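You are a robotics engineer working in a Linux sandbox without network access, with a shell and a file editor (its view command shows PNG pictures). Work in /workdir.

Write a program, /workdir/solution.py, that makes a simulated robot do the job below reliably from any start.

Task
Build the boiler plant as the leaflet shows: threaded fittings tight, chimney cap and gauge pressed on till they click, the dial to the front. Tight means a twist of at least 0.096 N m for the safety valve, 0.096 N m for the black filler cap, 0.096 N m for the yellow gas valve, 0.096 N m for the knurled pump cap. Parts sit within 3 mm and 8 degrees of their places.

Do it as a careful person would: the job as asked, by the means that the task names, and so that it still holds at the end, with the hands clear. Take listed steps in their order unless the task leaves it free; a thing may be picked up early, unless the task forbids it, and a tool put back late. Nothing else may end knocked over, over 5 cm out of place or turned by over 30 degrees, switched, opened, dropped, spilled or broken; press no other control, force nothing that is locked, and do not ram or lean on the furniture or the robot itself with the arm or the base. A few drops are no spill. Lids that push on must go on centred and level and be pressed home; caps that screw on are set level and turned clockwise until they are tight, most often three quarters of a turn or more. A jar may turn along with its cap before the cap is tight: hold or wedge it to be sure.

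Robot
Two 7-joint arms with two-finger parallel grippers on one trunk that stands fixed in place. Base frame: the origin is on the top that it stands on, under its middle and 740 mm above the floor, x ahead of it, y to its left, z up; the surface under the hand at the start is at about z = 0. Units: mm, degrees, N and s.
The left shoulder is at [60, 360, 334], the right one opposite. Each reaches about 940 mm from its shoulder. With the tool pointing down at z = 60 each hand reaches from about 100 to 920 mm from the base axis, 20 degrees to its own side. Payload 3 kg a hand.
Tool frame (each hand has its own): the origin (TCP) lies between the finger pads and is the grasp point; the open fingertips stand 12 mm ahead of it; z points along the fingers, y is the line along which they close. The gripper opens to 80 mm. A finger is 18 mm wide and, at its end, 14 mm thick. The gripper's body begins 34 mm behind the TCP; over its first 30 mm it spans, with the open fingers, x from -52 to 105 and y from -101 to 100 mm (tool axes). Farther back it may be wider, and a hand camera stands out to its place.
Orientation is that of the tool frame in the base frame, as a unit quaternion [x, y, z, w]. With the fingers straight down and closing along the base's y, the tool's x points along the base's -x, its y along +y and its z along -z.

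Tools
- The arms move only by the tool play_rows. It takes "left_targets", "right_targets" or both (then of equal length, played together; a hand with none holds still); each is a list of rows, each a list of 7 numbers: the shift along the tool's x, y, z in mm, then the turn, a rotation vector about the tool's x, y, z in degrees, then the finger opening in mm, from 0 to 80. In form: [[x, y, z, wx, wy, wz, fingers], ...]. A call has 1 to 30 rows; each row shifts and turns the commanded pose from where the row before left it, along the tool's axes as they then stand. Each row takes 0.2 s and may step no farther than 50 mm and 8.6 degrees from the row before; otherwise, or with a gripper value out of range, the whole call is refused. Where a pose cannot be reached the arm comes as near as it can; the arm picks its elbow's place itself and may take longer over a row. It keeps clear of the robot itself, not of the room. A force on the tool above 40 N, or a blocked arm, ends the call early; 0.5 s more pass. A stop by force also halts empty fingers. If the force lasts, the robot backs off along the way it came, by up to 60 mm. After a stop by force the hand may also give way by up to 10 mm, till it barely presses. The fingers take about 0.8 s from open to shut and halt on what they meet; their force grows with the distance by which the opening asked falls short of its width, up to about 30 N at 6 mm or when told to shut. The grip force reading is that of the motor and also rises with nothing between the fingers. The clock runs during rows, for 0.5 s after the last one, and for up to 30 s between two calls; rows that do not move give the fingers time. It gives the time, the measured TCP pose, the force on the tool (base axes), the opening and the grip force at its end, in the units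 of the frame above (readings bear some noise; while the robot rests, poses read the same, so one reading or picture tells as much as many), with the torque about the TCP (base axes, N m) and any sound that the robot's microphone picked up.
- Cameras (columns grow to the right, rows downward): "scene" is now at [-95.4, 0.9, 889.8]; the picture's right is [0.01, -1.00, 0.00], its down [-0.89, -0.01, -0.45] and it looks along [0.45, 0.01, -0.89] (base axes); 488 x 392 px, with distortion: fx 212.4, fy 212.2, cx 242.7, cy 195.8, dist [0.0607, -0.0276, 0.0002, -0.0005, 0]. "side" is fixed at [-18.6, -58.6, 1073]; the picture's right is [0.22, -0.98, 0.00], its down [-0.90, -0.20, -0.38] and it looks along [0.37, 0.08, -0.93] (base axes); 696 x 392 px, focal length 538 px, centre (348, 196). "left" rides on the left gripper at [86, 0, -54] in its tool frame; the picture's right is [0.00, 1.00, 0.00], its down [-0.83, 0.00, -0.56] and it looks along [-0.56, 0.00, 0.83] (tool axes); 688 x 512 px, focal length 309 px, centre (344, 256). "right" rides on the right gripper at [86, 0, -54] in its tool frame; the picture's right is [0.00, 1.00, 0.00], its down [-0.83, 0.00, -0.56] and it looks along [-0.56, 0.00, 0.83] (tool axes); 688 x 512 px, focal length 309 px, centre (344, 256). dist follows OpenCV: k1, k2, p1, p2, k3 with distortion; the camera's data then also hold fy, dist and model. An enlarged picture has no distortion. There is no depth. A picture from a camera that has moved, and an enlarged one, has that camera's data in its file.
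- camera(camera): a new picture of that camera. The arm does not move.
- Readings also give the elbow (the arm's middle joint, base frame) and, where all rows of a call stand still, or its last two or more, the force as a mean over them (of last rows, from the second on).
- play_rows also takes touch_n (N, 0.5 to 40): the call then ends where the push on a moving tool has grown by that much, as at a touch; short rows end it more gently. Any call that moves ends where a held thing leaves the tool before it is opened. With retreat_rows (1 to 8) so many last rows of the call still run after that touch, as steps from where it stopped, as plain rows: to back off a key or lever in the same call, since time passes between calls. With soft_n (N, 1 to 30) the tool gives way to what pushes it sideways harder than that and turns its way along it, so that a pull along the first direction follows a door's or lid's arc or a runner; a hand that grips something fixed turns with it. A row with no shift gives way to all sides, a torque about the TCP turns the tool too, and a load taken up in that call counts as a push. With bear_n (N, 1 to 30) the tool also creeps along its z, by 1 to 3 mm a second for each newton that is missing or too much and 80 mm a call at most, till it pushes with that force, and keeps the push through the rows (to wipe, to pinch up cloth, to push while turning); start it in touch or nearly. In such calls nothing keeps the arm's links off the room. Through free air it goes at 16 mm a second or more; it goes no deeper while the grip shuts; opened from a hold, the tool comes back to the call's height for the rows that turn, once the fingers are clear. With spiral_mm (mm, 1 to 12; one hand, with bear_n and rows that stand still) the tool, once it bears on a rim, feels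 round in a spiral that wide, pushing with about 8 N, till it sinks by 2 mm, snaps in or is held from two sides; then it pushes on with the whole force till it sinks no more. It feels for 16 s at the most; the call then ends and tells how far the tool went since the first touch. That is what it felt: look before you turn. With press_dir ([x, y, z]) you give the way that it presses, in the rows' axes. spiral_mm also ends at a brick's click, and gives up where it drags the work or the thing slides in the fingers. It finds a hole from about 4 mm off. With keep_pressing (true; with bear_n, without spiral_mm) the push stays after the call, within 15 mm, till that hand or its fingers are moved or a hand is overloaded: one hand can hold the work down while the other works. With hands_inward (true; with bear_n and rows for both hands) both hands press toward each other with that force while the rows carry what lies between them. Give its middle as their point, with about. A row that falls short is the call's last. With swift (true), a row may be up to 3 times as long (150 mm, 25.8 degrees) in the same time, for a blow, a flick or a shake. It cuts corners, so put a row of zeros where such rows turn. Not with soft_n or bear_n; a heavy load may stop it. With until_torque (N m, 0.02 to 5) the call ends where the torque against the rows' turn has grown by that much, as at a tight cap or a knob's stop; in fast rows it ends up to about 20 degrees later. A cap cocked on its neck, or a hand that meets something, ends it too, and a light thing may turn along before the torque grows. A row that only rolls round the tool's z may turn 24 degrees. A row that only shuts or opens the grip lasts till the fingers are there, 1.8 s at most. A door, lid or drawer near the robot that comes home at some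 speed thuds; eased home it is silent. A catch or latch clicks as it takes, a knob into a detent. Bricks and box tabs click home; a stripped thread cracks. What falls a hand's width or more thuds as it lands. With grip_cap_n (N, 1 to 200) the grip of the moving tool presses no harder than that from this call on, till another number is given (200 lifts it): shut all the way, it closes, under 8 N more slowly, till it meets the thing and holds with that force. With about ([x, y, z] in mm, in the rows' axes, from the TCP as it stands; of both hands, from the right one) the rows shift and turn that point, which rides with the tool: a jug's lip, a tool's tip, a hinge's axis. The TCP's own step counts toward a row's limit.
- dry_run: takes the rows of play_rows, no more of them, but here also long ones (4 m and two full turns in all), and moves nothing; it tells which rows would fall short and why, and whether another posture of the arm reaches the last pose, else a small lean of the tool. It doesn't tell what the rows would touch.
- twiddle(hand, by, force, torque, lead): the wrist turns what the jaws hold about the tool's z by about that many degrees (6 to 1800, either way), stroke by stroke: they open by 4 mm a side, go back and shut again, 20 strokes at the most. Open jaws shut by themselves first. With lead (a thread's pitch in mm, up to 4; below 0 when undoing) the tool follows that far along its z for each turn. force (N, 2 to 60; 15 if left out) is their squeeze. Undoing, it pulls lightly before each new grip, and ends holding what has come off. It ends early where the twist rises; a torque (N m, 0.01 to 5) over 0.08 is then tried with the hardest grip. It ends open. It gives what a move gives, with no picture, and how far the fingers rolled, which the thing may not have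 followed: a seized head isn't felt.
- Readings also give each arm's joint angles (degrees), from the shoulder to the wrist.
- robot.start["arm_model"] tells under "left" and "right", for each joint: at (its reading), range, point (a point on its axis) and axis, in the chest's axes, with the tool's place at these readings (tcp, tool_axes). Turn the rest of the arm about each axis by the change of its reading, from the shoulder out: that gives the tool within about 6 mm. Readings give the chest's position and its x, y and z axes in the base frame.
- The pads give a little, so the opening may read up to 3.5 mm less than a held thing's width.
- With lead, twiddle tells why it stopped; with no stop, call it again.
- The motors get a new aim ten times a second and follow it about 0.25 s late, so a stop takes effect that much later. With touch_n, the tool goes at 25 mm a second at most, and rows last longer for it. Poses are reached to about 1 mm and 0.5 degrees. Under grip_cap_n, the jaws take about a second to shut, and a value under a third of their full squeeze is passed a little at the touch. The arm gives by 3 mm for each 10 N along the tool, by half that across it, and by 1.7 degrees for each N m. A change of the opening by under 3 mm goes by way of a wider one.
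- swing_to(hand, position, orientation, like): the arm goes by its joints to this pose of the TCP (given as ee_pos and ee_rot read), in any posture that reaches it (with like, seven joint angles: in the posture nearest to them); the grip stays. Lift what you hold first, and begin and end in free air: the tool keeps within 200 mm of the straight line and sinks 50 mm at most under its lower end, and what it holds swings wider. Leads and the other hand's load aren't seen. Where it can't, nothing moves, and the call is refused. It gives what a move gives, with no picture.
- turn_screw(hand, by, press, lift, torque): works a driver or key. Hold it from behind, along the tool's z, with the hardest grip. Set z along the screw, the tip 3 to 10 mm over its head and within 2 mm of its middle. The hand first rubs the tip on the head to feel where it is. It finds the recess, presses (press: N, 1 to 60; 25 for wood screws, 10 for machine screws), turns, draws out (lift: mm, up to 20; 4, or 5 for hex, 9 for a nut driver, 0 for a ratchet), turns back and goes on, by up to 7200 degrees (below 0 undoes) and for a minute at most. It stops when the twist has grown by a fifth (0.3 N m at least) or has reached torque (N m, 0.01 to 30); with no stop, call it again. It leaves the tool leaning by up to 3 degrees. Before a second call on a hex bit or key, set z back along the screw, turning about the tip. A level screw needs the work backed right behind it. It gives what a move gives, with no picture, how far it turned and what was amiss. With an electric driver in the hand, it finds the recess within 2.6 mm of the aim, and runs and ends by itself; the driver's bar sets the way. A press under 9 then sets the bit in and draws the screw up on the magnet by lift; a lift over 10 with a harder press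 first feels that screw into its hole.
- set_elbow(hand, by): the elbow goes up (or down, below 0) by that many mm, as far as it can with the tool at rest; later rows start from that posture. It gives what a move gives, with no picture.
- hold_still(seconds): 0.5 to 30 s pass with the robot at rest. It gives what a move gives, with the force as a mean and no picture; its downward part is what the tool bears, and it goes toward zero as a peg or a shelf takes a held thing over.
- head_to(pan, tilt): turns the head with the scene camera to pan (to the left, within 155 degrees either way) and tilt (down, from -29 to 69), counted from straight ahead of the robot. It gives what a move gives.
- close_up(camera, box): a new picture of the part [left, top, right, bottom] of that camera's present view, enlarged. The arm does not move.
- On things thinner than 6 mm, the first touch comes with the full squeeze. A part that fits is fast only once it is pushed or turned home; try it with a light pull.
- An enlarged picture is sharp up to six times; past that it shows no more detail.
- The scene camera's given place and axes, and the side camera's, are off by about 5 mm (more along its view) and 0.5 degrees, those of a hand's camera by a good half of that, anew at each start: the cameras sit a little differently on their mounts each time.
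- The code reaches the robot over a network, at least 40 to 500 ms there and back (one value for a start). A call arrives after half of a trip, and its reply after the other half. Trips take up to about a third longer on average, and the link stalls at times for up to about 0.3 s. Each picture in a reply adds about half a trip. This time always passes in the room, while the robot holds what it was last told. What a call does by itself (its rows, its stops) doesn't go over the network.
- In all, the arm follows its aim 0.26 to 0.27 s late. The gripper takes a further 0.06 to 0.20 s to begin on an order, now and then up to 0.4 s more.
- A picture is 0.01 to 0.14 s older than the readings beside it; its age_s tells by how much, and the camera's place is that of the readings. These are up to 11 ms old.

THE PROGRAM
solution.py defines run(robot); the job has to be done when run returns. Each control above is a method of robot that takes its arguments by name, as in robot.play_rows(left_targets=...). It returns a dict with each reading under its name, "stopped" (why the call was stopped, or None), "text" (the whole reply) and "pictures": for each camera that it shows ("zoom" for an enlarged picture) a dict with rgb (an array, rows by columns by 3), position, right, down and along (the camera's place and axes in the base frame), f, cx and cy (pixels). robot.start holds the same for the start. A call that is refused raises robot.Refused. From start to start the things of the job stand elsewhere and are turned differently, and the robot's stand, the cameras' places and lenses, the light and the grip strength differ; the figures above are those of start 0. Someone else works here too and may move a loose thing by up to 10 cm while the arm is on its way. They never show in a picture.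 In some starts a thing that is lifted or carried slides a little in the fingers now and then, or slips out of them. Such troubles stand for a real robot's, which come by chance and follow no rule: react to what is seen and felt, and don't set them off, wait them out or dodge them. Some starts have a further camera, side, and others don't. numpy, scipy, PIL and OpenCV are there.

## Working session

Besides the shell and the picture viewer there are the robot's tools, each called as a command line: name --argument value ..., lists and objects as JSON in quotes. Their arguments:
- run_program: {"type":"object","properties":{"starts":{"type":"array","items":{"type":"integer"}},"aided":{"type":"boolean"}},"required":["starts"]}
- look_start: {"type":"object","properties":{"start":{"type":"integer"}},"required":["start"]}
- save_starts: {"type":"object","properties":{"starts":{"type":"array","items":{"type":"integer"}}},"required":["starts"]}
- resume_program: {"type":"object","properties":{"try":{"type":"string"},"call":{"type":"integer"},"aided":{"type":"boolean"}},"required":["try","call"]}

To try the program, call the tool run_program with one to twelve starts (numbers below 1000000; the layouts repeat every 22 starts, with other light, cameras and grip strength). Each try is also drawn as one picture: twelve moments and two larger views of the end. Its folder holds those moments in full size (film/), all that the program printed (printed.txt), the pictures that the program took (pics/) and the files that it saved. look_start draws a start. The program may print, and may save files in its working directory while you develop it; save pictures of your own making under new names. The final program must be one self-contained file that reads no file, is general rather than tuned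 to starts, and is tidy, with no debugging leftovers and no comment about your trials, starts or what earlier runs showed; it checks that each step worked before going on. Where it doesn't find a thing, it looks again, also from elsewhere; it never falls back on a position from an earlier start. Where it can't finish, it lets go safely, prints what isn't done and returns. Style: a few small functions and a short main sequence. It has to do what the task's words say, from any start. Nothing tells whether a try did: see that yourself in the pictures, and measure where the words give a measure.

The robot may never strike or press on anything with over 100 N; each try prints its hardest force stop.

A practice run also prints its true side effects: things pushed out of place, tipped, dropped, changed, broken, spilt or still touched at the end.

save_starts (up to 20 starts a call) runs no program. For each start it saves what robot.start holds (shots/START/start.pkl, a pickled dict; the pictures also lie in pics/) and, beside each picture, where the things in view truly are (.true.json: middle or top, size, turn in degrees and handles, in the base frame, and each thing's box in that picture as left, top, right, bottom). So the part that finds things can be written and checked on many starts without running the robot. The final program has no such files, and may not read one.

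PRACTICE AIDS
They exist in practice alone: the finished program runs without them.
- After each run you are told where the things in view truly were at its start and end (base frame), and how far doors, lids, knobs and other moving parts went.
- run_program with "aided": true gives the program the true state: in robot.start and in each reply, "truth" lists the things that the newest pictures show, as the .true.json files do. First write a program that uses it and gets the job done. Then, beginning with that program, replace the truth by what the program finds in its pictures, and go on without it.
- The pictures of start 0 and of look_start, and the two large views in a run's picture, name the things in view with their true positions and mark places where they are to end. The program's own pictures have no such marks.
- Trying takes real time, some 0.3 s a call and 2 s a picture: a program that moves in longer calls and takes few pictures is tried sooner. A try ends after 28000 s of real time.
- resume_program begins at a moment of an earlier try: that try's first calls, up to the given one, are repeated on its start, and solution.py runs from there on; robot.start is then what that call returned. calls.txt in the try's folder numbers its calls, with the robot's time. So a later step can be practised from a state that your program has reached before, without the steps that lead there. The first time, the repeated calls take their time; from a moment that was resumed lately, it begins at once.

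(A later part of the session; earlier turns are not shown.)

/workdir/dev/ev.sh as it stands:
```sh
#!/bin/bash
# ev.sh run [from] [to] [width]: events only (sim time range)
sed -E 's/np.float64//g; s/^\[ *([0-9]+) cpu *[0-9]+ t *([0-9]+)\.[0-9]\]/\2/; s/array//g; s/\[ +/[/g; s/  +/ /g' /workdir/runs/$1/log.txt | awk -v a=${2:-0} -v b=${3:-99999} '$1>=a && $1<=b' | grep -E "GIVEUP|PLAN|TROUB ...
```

run_program --starts '[0,1,2,3,4,7,10,11,12,13,15,17]'

```text
start 0: the program ran to its end; ended at 1049 s after 497 calls; force stops 0; side effects: bp wing is still touched; picture: runs/026_start0/film.png
truly, at the start (base frame, mm): boiler bedplate middle [380.0, 0.0, 7.0], turned -90.0 degrees; ceramic burner middle [328.0, 331.0, 34.0], turned -78.0 degrees; boiler saddle middle [209.0, 385.0, 33.0], turned -59.0 degrees; boiler saddle middle [161.0, 154.0, 23.0], turned 131.0 degrees; copper boiler middle [479.0, 322.0, 47.0], turned -78.0 degrees; steam dome middle [154.0, -150.0, 15.0], turned 99.0 degrees; black chimney middle [270.0, 191.0, 40.0], turned -78.0 degrees; red gas tank middle [355.0, 454.0, 31.0], turned -19.0 degrees; blue water tank middle [167.0, 248.0, 24.0], turned -126.0 degrees; hand pump middle [405.0, 352.0, 34.0], turned -78.0 degrees; wing valve middle [177.0, -283.0, 10.0], turned -138.0 degrees; pump ram middle [387.0, -352.0, 34.0], turned -9.0 degrees; yellow gas pipe middle [351.0, 123.0, 15.0], turned 99.0 degrees; white feed pipe middle [501.0, -32.0, 21.0], turned -104.0 degrees; blue water pipe middle [486.0, -315.0, 20.0], turned 166.0 degrees; safety valve middle [379.0, -473.0, 22.0], turned -77.0 degrees
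truly, at the end (base frame, mm): boiler bedplate middle [380.0, 0.0, 7.0], turned -90.0 degrees; ceramic burner middle [407.0, 0.0, 32.0], turned -90.0 degrees; boiler saddle middle [425.0, 102.0, 31.0], turned 90.0 degrees; boiler saddle middle [425.0, -102.0, 31.0], turned 90.0 degrees; copper boiler middle [416.0, -1.0, 79.0], turned -90.0 degrees; steam dome middle [154.0, -150.0, 15.0], turned 99.0 degrees; black chimney middle [270.0, 191.0, 40.0], turned -78.0 degrees; red gas tank middle [326.0, 83.0, 39.0], turned -90.0 degrees; blue water tank middle [322.0, -114.0, 32.0], turned -2.0 degrees; hand pump middle [322.0, -25.0, 32.0], turned -90.0 degrees; wing valve middle [374.0, 582.0, 344.0], turned 25.0 degrees; pump ram middle [387.0, -352.0, 34.0], turned -9.0 degrees; yellow gas pipe middle [230.0, -17.0, 21.0], turned -180.0 degrees; white feed pipe middle [503.0, -198.0, 17.0], turned -68.0 degrees; blue water pipe middle [486.0, -315.0, 20.0], turned 166.0 degrees; safety valve middle [379.0, -473.0, 22.0], turned -77.0 degrees
Stopped: the left arm cannot bring the wing valve where it should
Not done: wing valve, pump cap, pump ram, yellow pipe, white pipe, blue pipe

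start 1: the program ran to its end; ended at 1295 s after 633 calls; force stops 0; side effects: none; picture: runs/026_start1/film.png
truly, at the start (base frame, mm): boiler bedplate middle [380.0, -50.0, 7.0], turned -90.0 degrees; ceramic burner middle [328.0, 281.0, 34.0], turned -78.0 degrees; boiler saddle middle [367.0, 141.0, 33.0], turned -144.0 degrees; boiler saddle middle [244.0, -46.0, 23.0], turned -67.0 degrees; copper boiler middle [479.0, 272.0, 47.0], turned -78.0 degrees; steam dome middle [395.0, -204.0, 15.0], turned -169.0 degrees; black chimney middle [270.0, 141.0, 40.0], turned -78.0 degrees; red gas tank middle [227.0, 190.0, 41.0], turned 137.0 degrees; blue water tank middle [213.0, 283.0, 34.0], turned 8.0 degrees; hand pump middle [405.0, 302.0, 34.0], turned -78.0 degrees; wing valve middle [457.0, -176.0, 18.0], turned 162.0 degrees; pump ram middle [255.0, -171.0, 24.0], turned -46.0 degrees; yellow gas pipe middle [191.0, -183.0, 21.0], turned -132.0 degrees; white feed pipe middle [468.0, 42.0, 15.0], turned 59.0 degrees; blue water pipe middle [595.0, -392.0, 21.0], turned 91.0 degrees; safety valve middle [393.0, -503.0, 22.0], turned -12.0 degrees
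truly, at the end (base frame, mm): boiler bedplate middle [380.0, -50.0, 7.0], turned -90.0 degrees; ceramic burner middle [407.0, -49.0, 32.0], turned -90.0 degrees; boiler saddle middle [425.0, 52.0, 31.0], turned -90.0 degrees; boiler saddle middle [425.0, -152.0, 31.0], turned 90.0 degrees; copper boiler middle [416.0, -50.0, 79.0], turned -90.0 degrees; steam dome middle [351.0, -321.0, 25.0], turned 90.0 degrees; black chimney middle [270.0, 141.0, 40.0], turned -78.0 degrees; red gas tank middle [326.0, 33.0, 39.0], turned -90.0 degrees; blue water tank middle [322.0, -163.0, 32.0], turned 29.0 degrees; hand pump middle [322.0, -74.0, 32.0], turned -89.0 degrees; pump ram middle [255.0, -171.0, 24.0], turned -46.0 degrees; yellow gas pipe middle [191.0, -183.0, 21.0], turned -132.0 degrees; white feed pipe middle [476.0, -272.0, 32.0], turned -78.0 degrees; blue water pipe middle [595.0, -392.0, 21.0], turned 91.0 degrees; safety valve middle [393.0, -503.0, 22.0], turned -12.0 degrees; black filler cap middle [298.0, -374.0, 20.0], turned 167.0 degrees
Stopped: dev limit
Not done: pump cap, pump ram, yellow pipe, white pipe, blue pipe

start 2: the program ran to its end; ended at 1358 s after 637 calls; force stops 0; side effects: none; picture: runs/026_start2/film.png
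truly, at the start (base frame, mm): boiler bedplate middle [255.0, 99.0, 7.0], turned 22.0 degrees; ceramic burner middle [318.0, 445.0, 34.0], turned -73.0 degrees; boiler saddle middle [174.0, 346.0, 23.0], turned 11.0 degrees; boiler saddle middle [161.0, 434.0, 23.0], turned 27.0 degrees; copper boiler middle [469.0, 450.0, 47.0], turned -73.0 degrees; steam dome middle [417.0, -214.0, 25.0], turned -44.0 degrees; black chimney middle [273.0, 301.0, 40.0], turned -73.0 degrees; red gas tank middle [378.0, 322.0, 41.0], turned 23.0 degrees; blue water tank middle [490.0, 196.0, 24.0], turned -83.0 degrees; hand pump middle [392.0, 473.0, 34.0], turned -73.0 degrees; wing valve middle [465.0, 2.0, 10.0], turned -50.0 degrees; pump ram middle [158.0, -90.0, 24.0], turned -29.0 degrees; yellow gas pipe middle [260.0, 45.0, 29.0], turned -179.0 degrees; white feed pipe middle [291.0, -23.0, 21.0], turned 88.0 degrees; blue water pipe middle [593.0, -190.0, 21.0], turned -164.0 degrees; safety valve middle [517.0, -127.0, 32.0], turned -80.0 degrees
truly, at the end (base frame, mm): boiler bedplate middle [255.0, 99.0, 7.0], turned 22.0 degrees; ceramic burner middle [245.0, 124.0, 32.0], turned 22.0 degrees; boiler saddle middle [143.0, 103.0, 31.0], turned 22.0 degrees; boiler saddle middle [333.0, 178.0, 31.0], turned 22.0 degrees; copper boiler middle [241.0, 132.0, 79.0], turned 22.0 degrees; steam dome middle [417.0, -214.0, 25.0], turned -44.0 degrees; black chimney middle [273.0, 301.0, 40.0], turned -73.0 degrees; red gas tank middle [198.0, 18.0, 39.0], turned 21.0 degrees; blue water tank middle [381.0, 87.0, 32.0], turned -76.0 degrees; hand pump middle [300.0, 55.0, 32.0], turned 22.0 degrees; wing valve middle [293.0, 52.0, 39.0], turned 166.0 degrees; pump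 ram middle [158.0, -90.0, 24.0], turned -29.0 degrees; yellow gas pipe middle [396.0, -130.0, 32.0], turned 102.0 degrees; white feed pipe middle [477.0, -124.0, 32.0], turned 102.0 degrees; blue water pipe middle [593.0, -190.0, 21.0], turned -164.0 degrees; safety valve middle [517.0, -128.0, 32.0], turned -80.0 degrees
Stopped: dev limit
Not done: pump cap, pump ram, yellow pipe, white pipe, blue pipe

start 3: the program ran to its end; ended at 1264 s after 587 calls; force stops 0; side effects: none; picture: runs/026_start3/film.png
truly, at the start (base frame, mm): boiler bedplate middle [380.0, -50.0, 7.0], turned -90.0 degrees; ceramic burner middle [295.0, 434.0, 26.0], turned 144.0 degrees; boiler saddle middle [194.0, 190.0, 23.0], turned 65.0 degrees; boiler saddle middle [138.0, 66.0, 23.0], turned -68.0 degrees; copper boiler middle [482.0, 316.0, 47.0], turned -77.0 degrees; steam dome middle [419.0, -523.0, 15.0], turned -149.0 degrees; black chimney middle [274.0, 154.0, 40.0], turned -80.0 degrees; red gas tank middle [215.0, -43.0, 31.0], turned 126.0 degrees; blue water tank middle [193.0, 264.0, 29.0], turned -135.0 degrees; hand pump middle [354.0, 263.0, 34.0], turned 83.0 degrees; wing valve middle [605.0, -411.0, 6.0], turned -47.0 degrees; pump ram middle [416.0, -262.0, 34.0], turned -175.0 degrees; yellow gas pipe middle [217.0, -130.0, 21.0], turned 141.0 degrees; white feed pipe middle [510.0, -308.0, 31.0], turned -122.0 degrees; blue water pipe middle [560.0, -462.0, 21.0], turned -157.0 degrees; safety valve middle [491.0, -490.0, 22.0], turned 66.0 degrees
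truly, at the end (base frame, mm): boiler bedplate middle [380.0, -50.0, 7.0], turned -90.0 degrees; ceramic burner middle [407.0, -49.0, 32.0], turned -90.0 degrees; boiler saddle middle [425.0, 52.0, 31.0], turned 90.0 degrees; boiler saddle middle [425.0, -152.0, 31.0], turned -90.0 degrees; copper boiler middle [416.0, -50.0, 79.0], turned -90.0 degrees; steam dome middle [419.0, -523.0, 15.0], turned -149.0 degrees; black chimney middle [274.0, 154.0, 40.0], turned -80.0 degrees; red gas tank middle [326.0, 32.0, 39.0], turned -90.0 degrees; blue water tank middle [323.0, -163.0, 32.0], turned 109.0 degrees; hand pump middle [322.0, -75.0, 32.0], turned -91.0 degrees; wing valve middle [322.0, -66.0, 39.0], turned -50.0 degrees; pump ram middle [416.0, -262.0, 34.0], turned -175.0 degrees; yellow gas pipe middle [217.0, -130.0, 21.0], turned 141.0 degrees; white feed pipe middle [510.0, -308.0, 31.0], turned -122.0 degrees; blue water pipe middle [560.0, -462.0, 21.0], turned -157.0 degrees; safety valve middle [491.0, -490.0, 22.0], turned 66.0 degrees
Stopped: dev limit
Not done: pump cap, pump ram, yellow pipe, white pipe, blue pipe

start 4: the program ran to its end; ended at 1335 s after 641 calls; force stops 0; side effects: none; picture: runs/026_start4/film.png
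truly, at the start (base frame, mm): boiler bedplate middle [380.0, 0.0, 7.0], turned -90.0 degrees; ceramic burner middle [329.0, 340.0, 34.0], turned -81.0 degrees; boiler saddle middle [156.0, 96.0, 23.0], turned -125.0 degrees; boiler saddle middle [259.0, 18.0, 23.0], turned -16.0 degrees; copper boiler middle [479.0, 323.0, 47.0], turned -81.0 degrees; steam dome middle [174.0, -367.0, 15.0], turned 145.0 degrees; black chimney middle [245.0, 193.0, 40.0], turned -52.0 degrees; red gas tank middle [589.0, 293.0, 31.0], turned 67.0 degrees; blue water tank middle [417.0, 227.0, 34.0], turned -81.0 degrees; hand pump middle [162.0, 237.0, 27.0], turned -145.0 degrees; wing valve middle [566.0, -284.0, 10.0], turned -60.0 degrees; pump ram middle [411.0, -218.0, 34.0], turned 177.0 degrees; yellow gas pipe middle [304.0, -167.0, 21.0], turned -12.0 degrees; white feed pipe middle [502.0, -398.0, 31.0], turned -175.0 degrees; blue water pipe middle [339.0, -343.0, 31.0], turned 122.0 degrees; safety valve middle [293.0, -91.0, 30.0], turned 16.0 degrees
truly, at the end (base frame, mm): boiler bedplate middle [380.0, 0.0, 7.0], turned -90.0 degrees; ceramic burner middle [407.0, 1.0, 32.0], turned -90.0 degrees; boiler saddle middle [425.0, 102.0, 31.0], turned 90.0 degrees; boiler saddle middle [425.0, -102.0, 31.0], turned 90.0 degrees; copper boiler middle [416.0, -1.0, 79.0], turned -90.0 degrees; steam dome middle [174.0, -367.0, 15.0], turned 145.0 degrees; black chimney middle [245.0, 193.0, 40.0], turned -52.0 degrees; red gas tank middle [326.0, 82.0, 39.0], turned -90.0 degrees; blue water tank middle [323.0, -113.0, 32.0], turned -79.0 degrees; hand pump middle [322.0, -25.0, 32.0], turned -90.0 degrees; wing valve middle [322.0, -17.0, 39.0], turned 35.0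 degrees; pump ram middle [411.0, -218.0, 34.0], turned 177.0 degrees; yellow gas pipe middle [304.0, -167.0, 21.0], turned -12.0 degrees; white feed pipe middle [502.0, -398.0, 31.0], turned -174.0 degrees; blue water pipe middle [339.0, -343.0, 31.0], turned 122.0 degrees; safety valve middle [231.0, -245.0, 33.0], turned 59.0 degrees
Stopped: dev limit
Not done: pump cap, pump ram, yellow pipe, white pipe, blue pipe

start 7: the program ran to its end; ended at 1195 s after 580 calls; force stops 0; side effects: none; picture: runs/026_start7/film.png
truly, at the start (base frame, mm): boiler bedplate middle [380.0, 50.0, 7.0], turned -90.0 degrees; ceramic burner middle [212.0, 488.0, 24.0], turned -172.0 degrees; boiler saddle middle [135.0, 137.0, 23.0], turned -147.0 degrees; boiler saddle middle [421.0, 500.0, 30.0], turned 17.0 degrees; copper boiler middle [461.0, 351.0, 47.0], turned -80.0 degrees; steam dome middle [441.0, -147.0, 25.0], turned 35.0 degrees; black chimney middle [270.0, 241.0, 40.0], turned -78.0 degrees; red gas tank middle [137.0, 242.0, 31.0], turned -176.0 degrees; blue water tank middle [198.0, 41.0, 24.0], turned -60.0 degrees; hand pump middle [346.0, 390.0, 34.0], turned -103.0 degrees; wing valve middle [262.0, -230.0, 20.0], turned -153.0 degrees; pump ram middle [376.0, -163.0, 34.0], turned 25.0 degrees; yellow gas pipe middle [611.0, -291.0, 7.0], turned 31.0 degrees; white feed pipe middle [486.0, -381.0, 21.0], turned -119.0 degrees; blue water pipe middle [213.0, -374.0, 21.0], turned 127.0 degrees; safety valve middle [251.0, 20.0, 8.0], turned 180.0 degrees
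truly, at the end (base frame, mm): boiler bedplate middle [380.0, 50.0, 7.0], turned -90.0 degrees; ceramic burner middle [407.0, 50.0, 32.0], turned -90.0 degrees; boiler saddle middle [425.0, 152.0, 31.0], turned -90.0 degrees; boiler saddle middle [425.0, -52.0, 31.0], turned 90.0 degrees; copper boiler middle [416.0, 50.0, 79.0], turned -90.0 degrees; steam dome middle [441.0, -147.0, 25.0], turned 35.0 degrees; black chimney middle [270.0, 241.0, 40.0], turned -78.0 degrees; red gas tank middle [326.0, 132.0, 39.0], turned -90.0 degrees; blue water tank middle [322.0, -63.0, 32.0], turned 135.0 degrees; hand pump middle [322.0, 25.0, 32.0], turned -91.0 degrees; wing valve middle [322.0, 34.0, 39.0], turned -92.0 degrees; pump ram middle [376.0, -163.0, 34.0], turned 25.0 degrees; yellow gas pipe middle [611.0, -291.0, 7.0], turned 31.0 degrees; white feed pipe middle [486.0, -381.0, 21.0], turned -119.0 degrees; blue water pipe middle [213.0, -374.0, 21.0], turned 127.0 degrees; safety valve middle [470.0, -325.0, 18.0], turned 88.0 degrees
Stopped: dev limit
Not done: pump cap, pump ram, yellow pipe, white pipe, blue pipe

start 10: the program ran to its end; ended at 1120 s after 549 calls; force stops 0; side effects: none; picture: runs/026_start10/film.png
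truly, at the start (base frame, mm): boiler bedplate middle [380.0, 50.0, 7.0], turned -90.0 degrees; ceramic burner middle [328.0, 381.0, 34.0], turned -78.0 degrees; boiler saddle middle [201.0, 404.0, 33.0], turned 41.0 degrees; boiler saddle middle [203.0, 319.0, 31.0], turned -105.0 degrees; copper boiler middle [479.0, 372.0, 47.0], turned -78.0 degrees; steam dome middle [347.0, -413.0, 15.0], turned -23.0 degrees; black chimney middle [311.0, 218.0, 40.0], turned 59.0 degrees; red gas tank middle [150.0, 88.0, 31.0], turned 177.0 degrees; blue water tank middle [209.0, 167.0, 24.0], turned -146.0 degrees; hand pump middle [405.0, 402.0, 34.0], turned -78.0 degrees; wing valve middle [231.0, -5.0, 10.0], turned -52.0 degrees; pump ram middle [418.0, -415.0, 24.0], turned -19.0 degrees; yellow gas pipe middle [444.0, -206.0, 31.0], turned 98.0 degrees; white feed pipe middle [181.0, -262.0, 21.0], turned -86.0 degrees; blue water pipe middle [192.0, -333.0, 7.0], turned -138.0 degrees; safety valve middle [363.0, 70.0, 30.0], turned 137.0 degrees
truly, at the end (base frame, mm): boiler bedplate middle [380.0, 50.0, 7.0], turned -90.0 degrees; ceramic burner middle [407.0, 50.0, 32.0], turned -90.0 degrees; boiler saddle middle [425.0, 152.0, 31.0], turned -90.0 degrees; boiler saddle middle [425.0, -52.0, 31.0], turned -90.0 degrees; copper boiler middle [417.0, 50.0, 79.0], turned -90.0 degrees; steam dome middle [347.0, -413.0, 15.0], turned -23.0 degrees; black chimney middle [311.0, 218.0, 40.0], turned 59.0 degrees; red gas tank middle [325.0, 133.0, 39.0], turned -90.0 degrees; blue water tank middle [322.0, -63.0, 32.0], turned 13.0 degrees; hand pump middle [322.0, 26.0, 32.0], turned -91.0 degrees; wing valve middle [322.0, 34.0, 39.0], turned -80.0 degrees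; pump ram middle [418.0, -415.0, 24.0], turned -19.0 degrees; yellow gas pipe middle [444.0, -206.0, 31.0], turned 98.0 degrees; white feed pipe middle [181.0, -262.0, 21.0], turned -86.0 degrees; blue water pipe middle [192.0, -333.0, 7.0], turned -138.0 degrees; safety valve middle [236.0, -193.0, 33.0], turned 83.0 degrees
Stopped: dev limit
Not done: pump cap, pump ram, yellow pipe, white pipe, blue pipe

start 11: the program ran to its end; ended at 1340 s after 670 calls; force stops 0; side effects: none; picture: runs/026_start11/film.png
truly, at the start (base frame, mm): boiler bedplate middle [380.0, 0.0, 7.0], turned -90.0 degrees; ceramic burner middle [218.0, 445.0, 26.0], turned 57.0 degrees; boiler saddle middle [157.0, 259.0, 23.0], turned 17.0 degrees; boiler saddle middle [169.0, 181.0, 23.0], turned -130.0 degrees; copper boiler middle [479.0, 322.0, 47.0], turned -78.0 degrees; steam dome middle [459.0, -438.0, 15.0], turned -158.0 degrees; black chimney middle [270.0, 191.0, 40.0], turned -78.0 degrees; red gas tank middle [219.0, 86.0, 31.0], turned 7.0 degrees; blue water tank middle [321.0, 379.0, 34.0], turned 137.0 degrees; hand pump middle [405.0, 352.0, 34.0], turned -78.0 degrees; wing valve middle [186.0, -90.0, 10.0], turned 163.0 degrees; pump ram middle [435.0, -61.0, 32.0], turned -115.0 degrees; yellow gas pipe middle [268.0, -176.0, 21.0], turned -150.0 degrees; white feed pipe middle [154.0, -163.0, 21.0], turned 149.0 degrees; blue water pipe middle [191.0, -363.0, 21.0], turned -56.0 degrees; safety valve middle [299.0, -318.0, 32.0], turned -102.0 degrees
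truly, at the end (base frame, mm): boiler bedplate middle [380.0, 0.0, 7.0], turned -90.0 degrees; ceramic burner middle [407.0, 0.0, 32.0], turned -90.0 degrees; boiler saddle middle [425.0, 102.0, 31.0], turned -90.0 degrees; boiler saddle middle [425.0, -102.0, 31.0], turned -90.0 degrees; copper boiler middle [416.0, -1.0, 79.0], turned -90.0 degrees; steam dome middle [459.0, -438.0, 15.0], turned -158.0 degrees; black chimney middle [270.0, 191.0, 40.0], turned -78.0 degrees; red gas tank middle [325.0, 83.0, 39.0], turned -90.0 degrees; blue water tank middle [323.0, -113.0, 32.0], turned -65.0 degrees; hand pump middle [322.0, -25.0, 32.0], turned -90.0 degrees; wing valve middle [321.0, -17.0, 39.0], turned 11.0 degrees; pump ram middle [423.0, -384.0, 34.0], turned 30.0 degrees; yellow gas pipe middle [268.0, -176.0, 21.0], turned -150.0 degrees; white feed pipe middle [154.0, -163.0, 21.0], turned 149.0 degrees; blue water pipe middle [191.0, -363.0, 21.0], turned -56.0 degrees; safety valve middle [300.0, -320.0, 32.0], turned -102.0 degrees
Stopped: dev limit
Not done: pump cap, pump ram, yellow pipe, white pipe, blue pipe

start 12: the program ran to its end; ended at 1199 s after 596 calls; force stops 0; side effects: none; picture: runs/026_start12/film.png
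truly, at the start (base frame, mm): boiler bedplate middle [330.0, 0.0, 7.0], turned -90.0 degrees; ceramic burner middle [278.0, 332.0, 34.0], turned -79.0 degrees; boiler saddle middle [147.0, 213.0, 23.0], turned 33.0 degrees; boiler saddle middle [165.0, 269.0, 33.0], turned 50.0 degrees; copper boiler middle [429.0, 321.0, 47.0], turned -79.0 degrees; steam dome middle [265.0, -449.0, 15.0], turned -29.0 degrees; black chimney middle [219.0, 193.0, 40.0], turned -79.0 degrees; red gas tank middle [303.0, 187.0, 41.0], turned -70.0 degrees; blue water tank middle [125.0, 88.0, 24.0], turned -41.0 degrees; hand pump middle [177.0, 450.0, 24.0], turned -103.0 degrees; wing valve middle [423.0, -452.0, 10.0], turned -160.0 degrees; pump ram middle [131.0, -455.0, 24.0], turned -142.0 degrees; yellow gas pipe middle [101.0, -11.0, 21.0], turned -63.0 degrees; white feed pipe middle [375.0, -166.0, 30.0], turned -103.0 degrees; blue water pipe middle [340.0, -433.0, 11.0], turned 85.0 degrees; safety valve middle [415.0, -218.0, 32.0], turned -17.0 degrees
truly, at the end (base frame, mm): boiler bedplate middle [330.0, 0.0, 7.0], turned -90.0 degrees; ceramic burner middle [358.0, 0.0, 32.0], turned -90.0 degrees; boiler saddle middle [376.0, -102.0, 31.0], turned 90.0 degrees; boiler saddle middle [375.0, 101.0, 31.0], turned -90.0 degrees; copper boiler middle [366.0, -1.0, 79.0], turned -90.0 degrees; steam dome middle [265.0, -449.0, 15.0], turned -29.0 degrees; black chimney middle [219.0, 192.0, 40.0], turned -79.0 degrees; red gas tank middle [276.0, 82.0, 39.0], turned -90.0 degrees; blue water tank middle [273.0, -113.0, 32.0], turned -75.0 degrees; hand pump middle [167.0, 456.0, 24.0], turned -138.0 degrees; wing valve middle [174.0, 461.0, 31.0], turned 100.0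 degrees; pump ram middle [131.0, -455.0, 24.0], turned -142.0 degrees; yellow gas pipe middle [101.0, -11.0, 21.0], turned -63.0 degrees; white feed pipe middle [560.0, -450.0, 21.0], turned -180.0 degrees; blue water pipe middle [340.0, -433.0, 11.0], turned 85.0 degrees; safety valve middle [415.0, -218.0, 32.0], turned -17.0 degrees
Stopped: row 1 steps farther than a row can; nothing moved
Not done: pump cap, pump ram, yellow pipe, white pipe, blue pipe

start 13: the program ran to its end; ended at 1047 s after 568 calls; force stops 0; side effects: none; picture: runs/026_start13/film.png
truly, at the start (base frame, mm): boiler bedplate middle [380.0, 100.0, 7.0], turned -90.0 degrees; ceramic burner middle [328.0, 431.0, 34.0], turned -78.0 degrees; boiler saddle middle [204.0, 435.0, 33.0], turned 46.0 degrees; boiler saddle middle [248.0, 557.0, 23.0], turned 29.0 degrees; copper boiler middle [479.0, 422.0, 47.0], turned -78.0 degrees; steam dome middle [422.0, -208.0, 25.0], turned 22.0 degrees; black chimney middle [270.0, 291.0, 40.0], turned -78.0 degrees; red gas tank middle [172.0, 104.0, 31.0], turned -65.0 degrees; blue water tank middle [248.0, 122.0, 24.0], turned 88.0 degrees; hand pump middle [236.0, 327.0, 34.0], turned 96.0 degrees; wing valve middle [405.0, -325.0, 10.0], turned -85.0 degrees; pump ram middle [192.0, -96.0, 24.0], turned 70.0 degrees; yellow gas pipe middle [157.0, 0.0, 21.0], turned 171.0 degrees; white feed pipe middle [206.0, -205.0, 16.0], turned -108.0 degrees; blue water pipe middle [355.0, -22.0, 29.0], turned -136.0 degrees; safety valve middle [243.0, -21.0, 22.0], turned -29.0 degrees
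truly, at the end (base frame, mm): boiler bedplate middle [380.0, 100.0, 7.0], turned -90.0 degrees; ceramic burner middle [408.0, 100.0, 32.0], turned -90.0 degrees; boiler saddle middle [425.0, 202.0, 31.0], turned -90.0 degrees; boiler saddle middle [426.0, -2.0, 31.0], turned -90.0 degrees; copper boiler middle [416.0, 100.0, 79.0], turned -90.0 degrees; steam dome middle [422.0, -208.0, 25.0], turned 22.0 degrees; black chimney middle [270.0, 291.0, 40.0], turned -78.0 degrees; red gas tank middle [327.0, 182.0, 39.0], turned -90.0 degrees; blue water tank middle [323.0, -13.0, 32.0], turned 2.0 degrees; hand pump middle [322.0, 74.0, 32.0], turned -90.0 degrees; wing valve middle [323.0, 82.0, 39.0], turned 124.0 degrees; pump ram middle [192.0, -96.0, 24.0], turned 70.0 degrees; yellow gas pipe middle [157.0, 0.0, 21.0], turned 171.0 degrees; white feed pipe middle [206.0, -205.0, 16.0], turned -108.0 degrees; blue water pipe middle [499.0, -230.0, 32.0], turned 102.0 degrees; safety valve middle [243.0, -21.0, 22.0], turned -29.0 degrees
Stopped: dev limit
Not done: pump cap, pump ram, yellow pipe, white pipe, blue pipe

start 15: the program ran to its end; ended at 1159 s after 549 calls; force stops 0; side effects: none; picture: runs/026_start15/film.png
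truly, at the start (base frame, mm): boiler bedplate middle [380.0, -50.0, 7.0], turned -90.0 degrees; ceramic burner middle [328.0, 281.0, 34.0], turned -78.0 degrees; boiler saddle middle [192.0, 251.0, 30.0], turned -103.0 degrees; boiler saddle middle [137.0, 117.0, 23.0], turned 71.0 degrees; copper boiler middle [479.0, 272.0, 47.0], turned -78.0 degrees; steam dome middle [429.0, -381.0, 25.0], turned -178.0 degrees; black chimney middle [270.0, 141.0, 40.0], turned -78.0 degrees; red gas tank middle [144.0, -55.0, 31.0], turned 170.0 degrees; blue water tank middle [200.0, 30.0, 24.0], turned 80.0 degrees; hand pump middle [405.0, 302.0, 34.0], turned -78.0 degrees; wing valve middle [389.0, -214.0, 10.0], turned 148.0 degrees; pump ram middle [270.0, -512.0, 24.0], turned -56.0 degrees; yellow gas pipe middle [290.0, -160.0, 12.0], turned 93.0 degrees; white feed pipe middle [493.0, -130.0, 21.0], turned -126.0 degrees; blue water pipe middle [411.0, -119.0, 29.0], turned -137.0 degrees; safety valve middle [182.0, -335.0, 12.0], turned -169.0 degrees
truly, at the end (base frame, mm): boiler bedplate middle [380.0, -50.0, 7.0], turned -90.0 degrees; ceramic burner middle [408.0, -49.0, 32.0], turned -90.0 degrees; boiler saddle middle [425.0, 52.0, 31.0], turned 90.0 degrees; boiler saddle middle [425.0, -152.0, 31.0], turned -90.0 degrees; copper boiler middle [415.0, -51.0, 79.0], turned -90.0 degrees; steam dome middle [429.0, -381.0, 25.0], turned -178.0 degrees; black chimney middle [270.0, 141.0, 40.0], turned -78.0 degrees; red gas tank middle [326.0, 33.0, 39.0], turned -91.0 degrees; blue water tank middle [322.0, -163.0, 32.0], turned 60.0 degrees; hand pump middle [322.0, -75.0, 32.0], turned -91.0 degrees; wing valve middle [322.0, -67.0, 39.0], turned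 -50.0 degrees; pump ram middle [270.0, -512.0, 24.0], turned -56.0 degrees; yellow gas pipe middle [290.0, -160.0, 12.0], turned 93.0 degrees; white feed pipe middle [472.0, -276.0, 32.0], turned -77.0 degrees; blue water pipe middle [561.0, -508.0, 21.0], turned 180.0 degrees; safety valve middle [182.0, -335.0, 12.0], turned -169.0 degrees
Stopped: dev limit
Not done: pump cap, pump ram, yellow pipe, white pipe, blue pipe

start 17: the program ran to its end; ended at 1132 s after 646 calls; force stops 0; side effects: none; picture: runs/026_start17/film.png
truly, at the start (base frame, mm): boiler bedplate middle [380.0, 50.0, 7.0], turned -90.0 degrees; ceramic burner middle [220.0, 268.0, 34.0], turned -81.0 degrees; boiler saddle middle [330.0, 383.0, 33.0], turned -169.0 degrees; boiler saddle middle [175.0, 170.0, 23.0], turned 53.0 degrees; copper boiler middle [483.0, 381.0, 47.0], turned -78.0 degrees; steam dome middle [419.0, -103.0, 19.0], turned 57.0 degrees; black chimney middle [274.0, 250.0, 40.0], turned -78.0 degrees; red gas tank middle [361.0, 301.0, 41.0], turned -69.0 degrees; blue water tank middle [262.0, 396.0, 34.0], turned -77.0 degrees; hand pump middle [409.0, 412.0, 34.0], turned -78.0 degrees; wing valve middle [573.0, -196.0, 10.0], turned -43.0 degrees; pump ram middle [447.0, -171.0, 34.0], turned -174.0 degrees; yellow gas pipe middle [486.0, 111.0, 11.0], turned 100.0 degrees; white feed pipe middle [445.0, -34.0, 29.0], turned 135.0 degrees; blue water pipe middle [258.0, -321.0, 31.0], turned 31.0 degrees; safety valve middle [400.0, 51.0, 30.0], turned -80.0 degrees
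truly, at the end (base frame, mm): boiler bedplate middle [380.0, 50.0, 7.0], turned -90.0 degrees; ceramic burner middle [407.0, 51.0, 32.0], turned -90.0 degrees; boiler saddle middle [425.0, 152.0, 31.0], turned 90.0 degrees; boiler saddle middle [425.0, -52.0, 31.0], turned 90.0 degrees; copper boiler middle [417.0, 50.0, 79.0], turned -90.0 degrees; steam dome middle [230.0, 5.0, 15.0], turned 20.0 degrees; black chimney middle [274.0, 250.0, 40.0], turned -78.0 degrees; red gas tank middle [326.0, 132.0, 39.0], turned -90.0 degrees; blue water tank middle [321.0, -63.0, 32.0], turned -4.0 degrees; hand pump middle [322.0, 25.0, 32.0], turned -91.0 degrees; wing valve middle [322.0, 34.0, 39.0], turned -35.0 degrees; pump ram middle [447.0, -171.0, 34.0], turned -174.0 degrees; yellow gas pipe middle [215.0, 65.0, 7.0], turned 0.0 degrees; white feed pipe middle [477.0, -172.0, 32.0], turned 102.0 degrees; blue water pipe middle [258.0, -321.0, 31.0], turned 31.0 degrees; safety valve middle [236.0, -193.0, 33.0], turned 126.0 degrees
Stopped: dev limit
Not done: pump cap, pump ram, yellow pipe, white pipe, blue pipe
```

```bash
cd /workdir; cat tmp/g1a.txt | sed 's/(fil[^)]*)//; s/(saf[^)]*)//' | cut -c1-260; for n in 0 1 2 3 4 7; do echo "== $n"; dev/ev.sh 026_start$n 0 9999 100 | grep -v "PLAN.*\(bedplate\|saddle'\)" | head -40; done
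```

```text
4 moves 24 cpu 68 safety_valve>H:4l pump>T:9r gas_valve>H:5l   dome>T:23l chimney_cap:13l wing_valve:11r pump_cap:11l (pum 18/18) (gas 75/6)
5 moves 12 cpu 172 left_saddle>T:13r safety_valve>H:7r yellow_pipe>H:3l left_saddle:16r   NOGRASP-chimney_cap FAILED the chimney cap could not be fitted
6 moves 25 cpu 63 yellow_pipe>T:19r white_pipe>T:9l blue_pipe>H:25l burner:11r filler_cap>T:7l filler_cap:14l   chimney_cap:11l wing_valve:11l pump_cap:10l (pum 21/17) (gas 78/6) white_pipe>T:21r
7 moves 24 cpu 76 safety_valve>T:8r burner:17l  safety_valve:15r  chimney_cap:11l gas_tank>T:9r wing_valve:12l pump_cap:11l (pum 18/18) (gas 78/6) yellow_pipe>T:9r yellow_pipe>H:30l blue_pipe:11l
8 moves 23 cpu 55 wing_valve>H:11l gas_valve>H:5l left_saddle:10r filler_cap:11l   chimney_cap:18l wing_valve:12l pump_cap:11l (pum 18/18) (gas 108/5) white_pipe>T:15r blue_pipe:11r
9 moves 21 cpu 67 safety_valve>H:4l right_saddle:14r burner:13l filler_cap:15l   dome:13r chimney_cap:10l pump:11l wing_valve:11r pump_cap:11l (pum 18/18) (gas 69/6)
10 moves 24 cpu 68 safety_valve>H:4l left_saddle:11l   chimney_cap:11l wing_valve:11r pump_cap:11l (pum 21/17) (gas 78/6) white_pipe>H:8l blue_pipe>T:17l blue_pipe>H:18r
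11 moves 23 cpu 67 gas_valve>H:5l pump_ram>H:4r left_saddle:11r burner:12l filler_cap>T:18r filler_cap:16r   chimney_cap:13l wing_valve:11l pump_cap:11l (pum 18/18) (gas 81/6) blue_pipe:17r
12 moves 28 cpu 76 gas_valve>H:5l white_pipe>T:4r   NOGRASP-chimney_cap pump>T:25l chimney_cap>T:16l chimney_cap>T:11l chimney_cap:16r wing_valve:11r pump_cap:11l (pum 18/18) (gas 72/6) pump_ram:14r yellow_pipe>T:14r blue_pipe>T:13r blue_pipe>T:20l
13 moves 23 cpu 64 gas_valve>H:6l blue_pipe>H:3r left_saddle:11l   chimney_cap:11l wing_valve:14l pump_cap:10l (pum 21/17) (gas 72/6) white_pipe>T:24r
14 moves 22 cpu 51 yellow_pipe>H:6l white_pipe>H:6r   chimney_cap:10l gas_tank:11r wing_valve:11r pump_cap:11l (pum 21/17) (gas 78/6)
15 moves 23 cpu 185 wing_valve>T:21r NOGRASP-yellow_pipe white_pipe>H:7l blue_pipe>T:3r NOGRASP-yellow_pipe  NOGRASP-safety_valve gauge>T:7r safety_valve:11l  chimney_cap:14l wing_valve>T:13r wing_valve>T:20l wing_valve:11r pump_cap:11r (pum 21/18) (gas 108/5)
16 moves 22 cpu 77 NOGRASP-right_saddle white_pipe>H:6l NOGRASP-right_saddle left_saddle:12l NOGRASP-right_saddle chimney>T:3r right_saddle:12r burner:17l   chimney_cap:10l wing_valve:11l pump_cap:11l (pum 21/17) (gas 72/6) pump_ram:10l
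17 moves 25 cpu 68 NOGRASP-burner safety_valve>H:4l dome>T:7l yellow_pipe>T:9r white_pipe>H:5r NOGRASP-burner burner:12r   chimney_cap:11l wing_valve:18r pump_cap:11l (pum 21/17) (gas 72/6) yellow_pipe>T:19l
18 moves 24 cpu 79 NOGRASP-right_saddle safety_valve>H:5l white_pipe>T:10l NOGRASP-right_saddle left_saddle:12l NOGRASP-right_saddle chimney>T:4r   chimney_cap:11l pump:12l wing_valve:11r pump_cap:12r (pum 18/19) (gas 111/5) white_pipe>T:23r
19 moves 22 cpu 66 white_pipe>H:6r   chimney_cap:18r pump>T:12r gas_tank:15l wing_valve:13l pump_cap:11l (pum 21/17) (gas 111/7)
== 0
26 PLAN gas valve 4.85 left 23.40 39.40 lean 0 ['H']
87 PLAN yellow pipe 22.72 right 11.40 27.40 lean 22 []
139 PLAN white pipe 5.96 left 68.90 80.00 lean 0 ['H']
166 STOP row 10: the held thing left the tool; 
166 TROUBLE the white pipe LOST
199 CHECK plate d[-0.08 -0.76 0. ] tilt 0.0 yaw -0.0
228 SEARCHED white pipe [475. -224. 0.] [503. -199. 17.] 0.31 0.57
238 NOGRASP white pipe [502. -198. 16.]
238 TROUBLE the white pipe cannot be moved aside
277 NOGRASP white pipe [503. -198. 16.]
277 TROUBLE the white pipe cannot be moved aside
375 spiral left saddle [0.15 -0.58 0.02]
461 spiral right saddle [-0.36 0.47 -0.26]
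547 spiral burner [-0.13 -0.37 0.05]
763 spiral water tank [0.28 3.31 2.86]
884 spiral gas tank [0.2 0.87 0.62]
918 PLAN wing valve 16.01 left 12.20 28.20 lean 20 ['pump']
972 TROUBLE the wing valve has slid too far in the fingers
993 PLAN wing valve 16.32 left 12.20 28.20 lean 15 ['pump']
1032 TROUBLE the wing valve has slid too far in the fingers
1032 DRY left 24 0 [181. -282. 21.] (row 24: meet the robot's body; 16.0 mm and 0.0 degrees; no clea
1032 DRY left 27 70 [181. -282. 21.] (row 27: meet the robot's body; 6.0 mm and 0.0 degrees; no clea
1032 DRY left 15 150 [181. -282. 21.] (row 15: meet the robot's body; 33.0 mm and 0.0 degrees; no cl
1032 DRY left 24 0 [181. -282. 21.] (row 24: meet the robot's body; 16.0 mm and 0.0 degrees; no clea
1032 DRY left 27 70 [181. -282. 21.] (row 27: meet the robot's body; 6.0 mm and 0.0 degrees; no clea
1032 DRY left 15 150 [181. -282. 21.] (row 15: meet the robot's body; 33.0 mm and 0.0 degrees; no cl
1032 DRY left 24 0 [181. -282. 21.] (row 24: meet the robot's body; 16.0 mm and 0.0 degrees; no clea
1032 DRY left 27 70 [181. -282. 21.] (row 27: meet the robot's body; 6.0 mm and 0.0 degrees; no clea
1032 DRY left 15 150 [181. -282. 21.] (row 15: meet the robot's body; 33.0 mm and 0.0 degrees; no cl
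1032 DRY left 24 0 [181. -282. 21.] (row 24: meet the robot's body; 16.0 mm and 0.0 degrees; no clea
1032 DRY left 27 70 [181. -282. 21.] (row 27: meet the robot's body; 6.0 mm and 0.0 degrees; no clea
1032 DRY left 15 150 [181. -282. 21.] (row 15: meet the robot's body; 33.0 mm and 0.0 degrees; no cl
1032 DRY left 24 0 [181. -282. 21.] (row 24: meet the robot's body; 16.0 mm and 0.0 degrees; no clea
1032 DRY left 27 70 [181. -282. 21.] (row 27: meet the robot's body; 6.0 mm and 0.0 degrees; no clea
1032 DRY left 15 150 [181. -282. 21.] (row 15: meet the robot's body; 33.0 mm and 0.0 degrees; no cl
1032 DRY left 24 0 [181. -282. 21.] (row 24: meet the robot's body; 16.0 mm and 0.0 degrees; no clea
1032 DRY left 27 70 [181. -282. 21.] (row 27: meet the robot's body; 6.0 mm and 0.0 degrees; no clea
1032 DRY left 15 150 [181. -282. 21.] (row 15: meet the robot's body; 33.0 mm and 0.0 degrees; no cl
== 1
23 PLAN dome 5.18 left 30 46 lean 0 []
81 PLAN wing valve 11.46 left 12.20 28.20 lean 5 ['H']
145 PLAN gas valve 4.85 left 23.40 39.40 lean 0 []
188 PLAN white pipe 17.36 right 68.90 80.00 lean 48 ['H']
758 PLAN wing valve 11.35 left 12.20 28.20 lean 5 ['pump']
844 PLAN pump cap 10.98 left 23.40 39.40 lean 20 ['pump']
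917 PLAN pump cap 16.94 left 23.40 28.40 lean 40 21
1270 margin 0.14 True 6.03 29.8
1275 margin 0.17 True 7.54 30.0
1280 margin 0.20 True 6.83 29.9
1285 margin 0.25 True 9.92 30.0
== 2
20 PLAN gas valve 6.44 left 23.40 39.40 lean 10 ['H']
76 PLAN yellow pipe 3.15 right 11.90 27.90 lean 0 ['H']
146 spiral yellow pipe [-0.92 -0.8 -0.16]
158 PLAN white pipe 4.05 left 11.90 27.90 lean 0 ['H']
254 DRY right 17 0 [153. 108. 46.] (row 10: meet the robot's body; 37.0 mm and 2.0 degrees; another 
482 spiral boiler [-0.88 0.41 1.3 ]
637 spiral water tank [-0.75 0.84 0.08]
747 spiral gas tank [0.24 0.08 0.72]
769 PLAN wing valve 10.85 right 12.20 28.20 lean 10 ['pump']
841 PLAN pump cap 10.32 left 23.40 39.40 lean 15 ['pump']
915 PLAN pump cap 17.66 left 23.40 28.40 lean 35 18
1333 margin 0.14 True 4.11 42.3
1338 margin 0.17 True 5.17 41.4
1344 margin 0.20 True 2.64 41.9
1349 margin 0.25 True 4.15 42.3
== 3
76 spiral left saddle [1.06 0.07 0.5 ]
433 spiral water tank [0.48 -1.55 -0.68]
519 spiral gas tank [-0.25 -1.11 0.48]
552 PLAN wing valve 12.15 right 12.20 28.20 lean 4 []
605 PLAN wing valve 22.45 left 12.20 28.20 lean 49 []
653 PLAN wing valve 11.36 right 12.20 28.20 lean 5 ['pump']
718 spiral wing valve [2.06 -1.45 0.38]
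739 PLAN pump cap 10.93 right 23.40 39.40 lean 15 ['pump']
795 spiral pump cap [0.13 -0.6 1.16]
811 PLAN pump cap 18.02 left 23.40 28.40 lean 35 18
1237 margin 0.14 True 4.58 35.3
1242 margin 0.17 True 3.72 34.8
1247 margin 0.20 True 4.48 35.6
1254 margin 0.25 False 17.89 34.8
== 4
19 PLAN safety valve 4.08 left 13.80 29.80 lean 5 ['H']
69 spiral safety valve [-0.38 1.06 -1.13]
79 PLAN pump 9.49 right 37.70 53.70 lean 14 []
121 PLAN gas valve 4.98 left 23.40 39.40 lean 0 ['H']
440 PLAN dome 18.32 left 30 46 lean 30 []
455 DRY left 20 0 [185. -369. 21.] (row 17: meet the other arm; 21.0 mm and 2.0 degrees; no clear po
455 DRY left 20 70 [185. -369. 21.] (row 17: meet the other arm; 23.0 mm and 0.0 degrees; no clear p
455 DRY left 22 150 [185. -369. 21.] (row 19: meet the other arm; 23.0 mm and 0.0 degrees; no clear 
455 NOGRASP dome [174. -368. 15.]
495 PLAN dome 21.94 left 30 46 lean 30 []
514 DRY left 19 0 [187. -367. 23.] (row 16: meet the other arm; 11.0 mm and 1.0 degrees; no clear po
514 DRY left 20 70 [187. -367. 23.] (row 17: meet the other arm; 21.0 mm and 0.0 degrees; no clear p
514 DRY left 21 150 [187. -367. 23.] (row 18: meet the other arm; 22.0 mm and 0.0 degrees; no clear 
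514 NOGRASP dome [173. -367. 15.]
550 NOGRASP dome [173. -367. 15.]
586 NOGRASP dome [173. -367. 15.]
619 NOGRASP dome [173. -367. 15.]
619 GIVEUP dome
772 spiral water tank [0.69 -0.52 0.51]
840 spiral gas tank [-0.1 -0.3 0.61]
862 PLAN wing valve 11.00 right 12.20 28.20 lean 5 ['pump']
906 spiral wing valve [0.57 0.64 -0.03]
924 PLAN pump cap 10.27 left 23.40 39.40 lean 10 ['pump']
976 spiral pump cap [-1. 0.72 -0.67]
989 PLAN pump cap 17.85 left 23.40 28.40 lean 35 21
1320 margin 0.14 True 1.70 29.9
1325 margin 0.17 False 20.76 29.5
== 7
17 PLAN safety valve 7.70 right 13.80 29.80 lean 2 []
194 spiral right saddle [-0.21 1.12 0.01]
321 spiral boiler [-1.68 -0.47 1.63]
475 PLAN gas tank 18.56 left 46 62 lean 50 []
610 PLAN wing valve 11.55 left 12.20 28.20 lean 10 ['pump']
695 PLAN pump cap 10.49 left 23.40 39.40 lean 10 ['pump']
773 PLAN pump cap 17.72 left 23.40 28.40 lean 40 18
1172 margin 0.14 True 17.58 26.0
1179 margin 0.17 True 17.58 25.8
1185 margin 0.20 False 17.52 25.7
```

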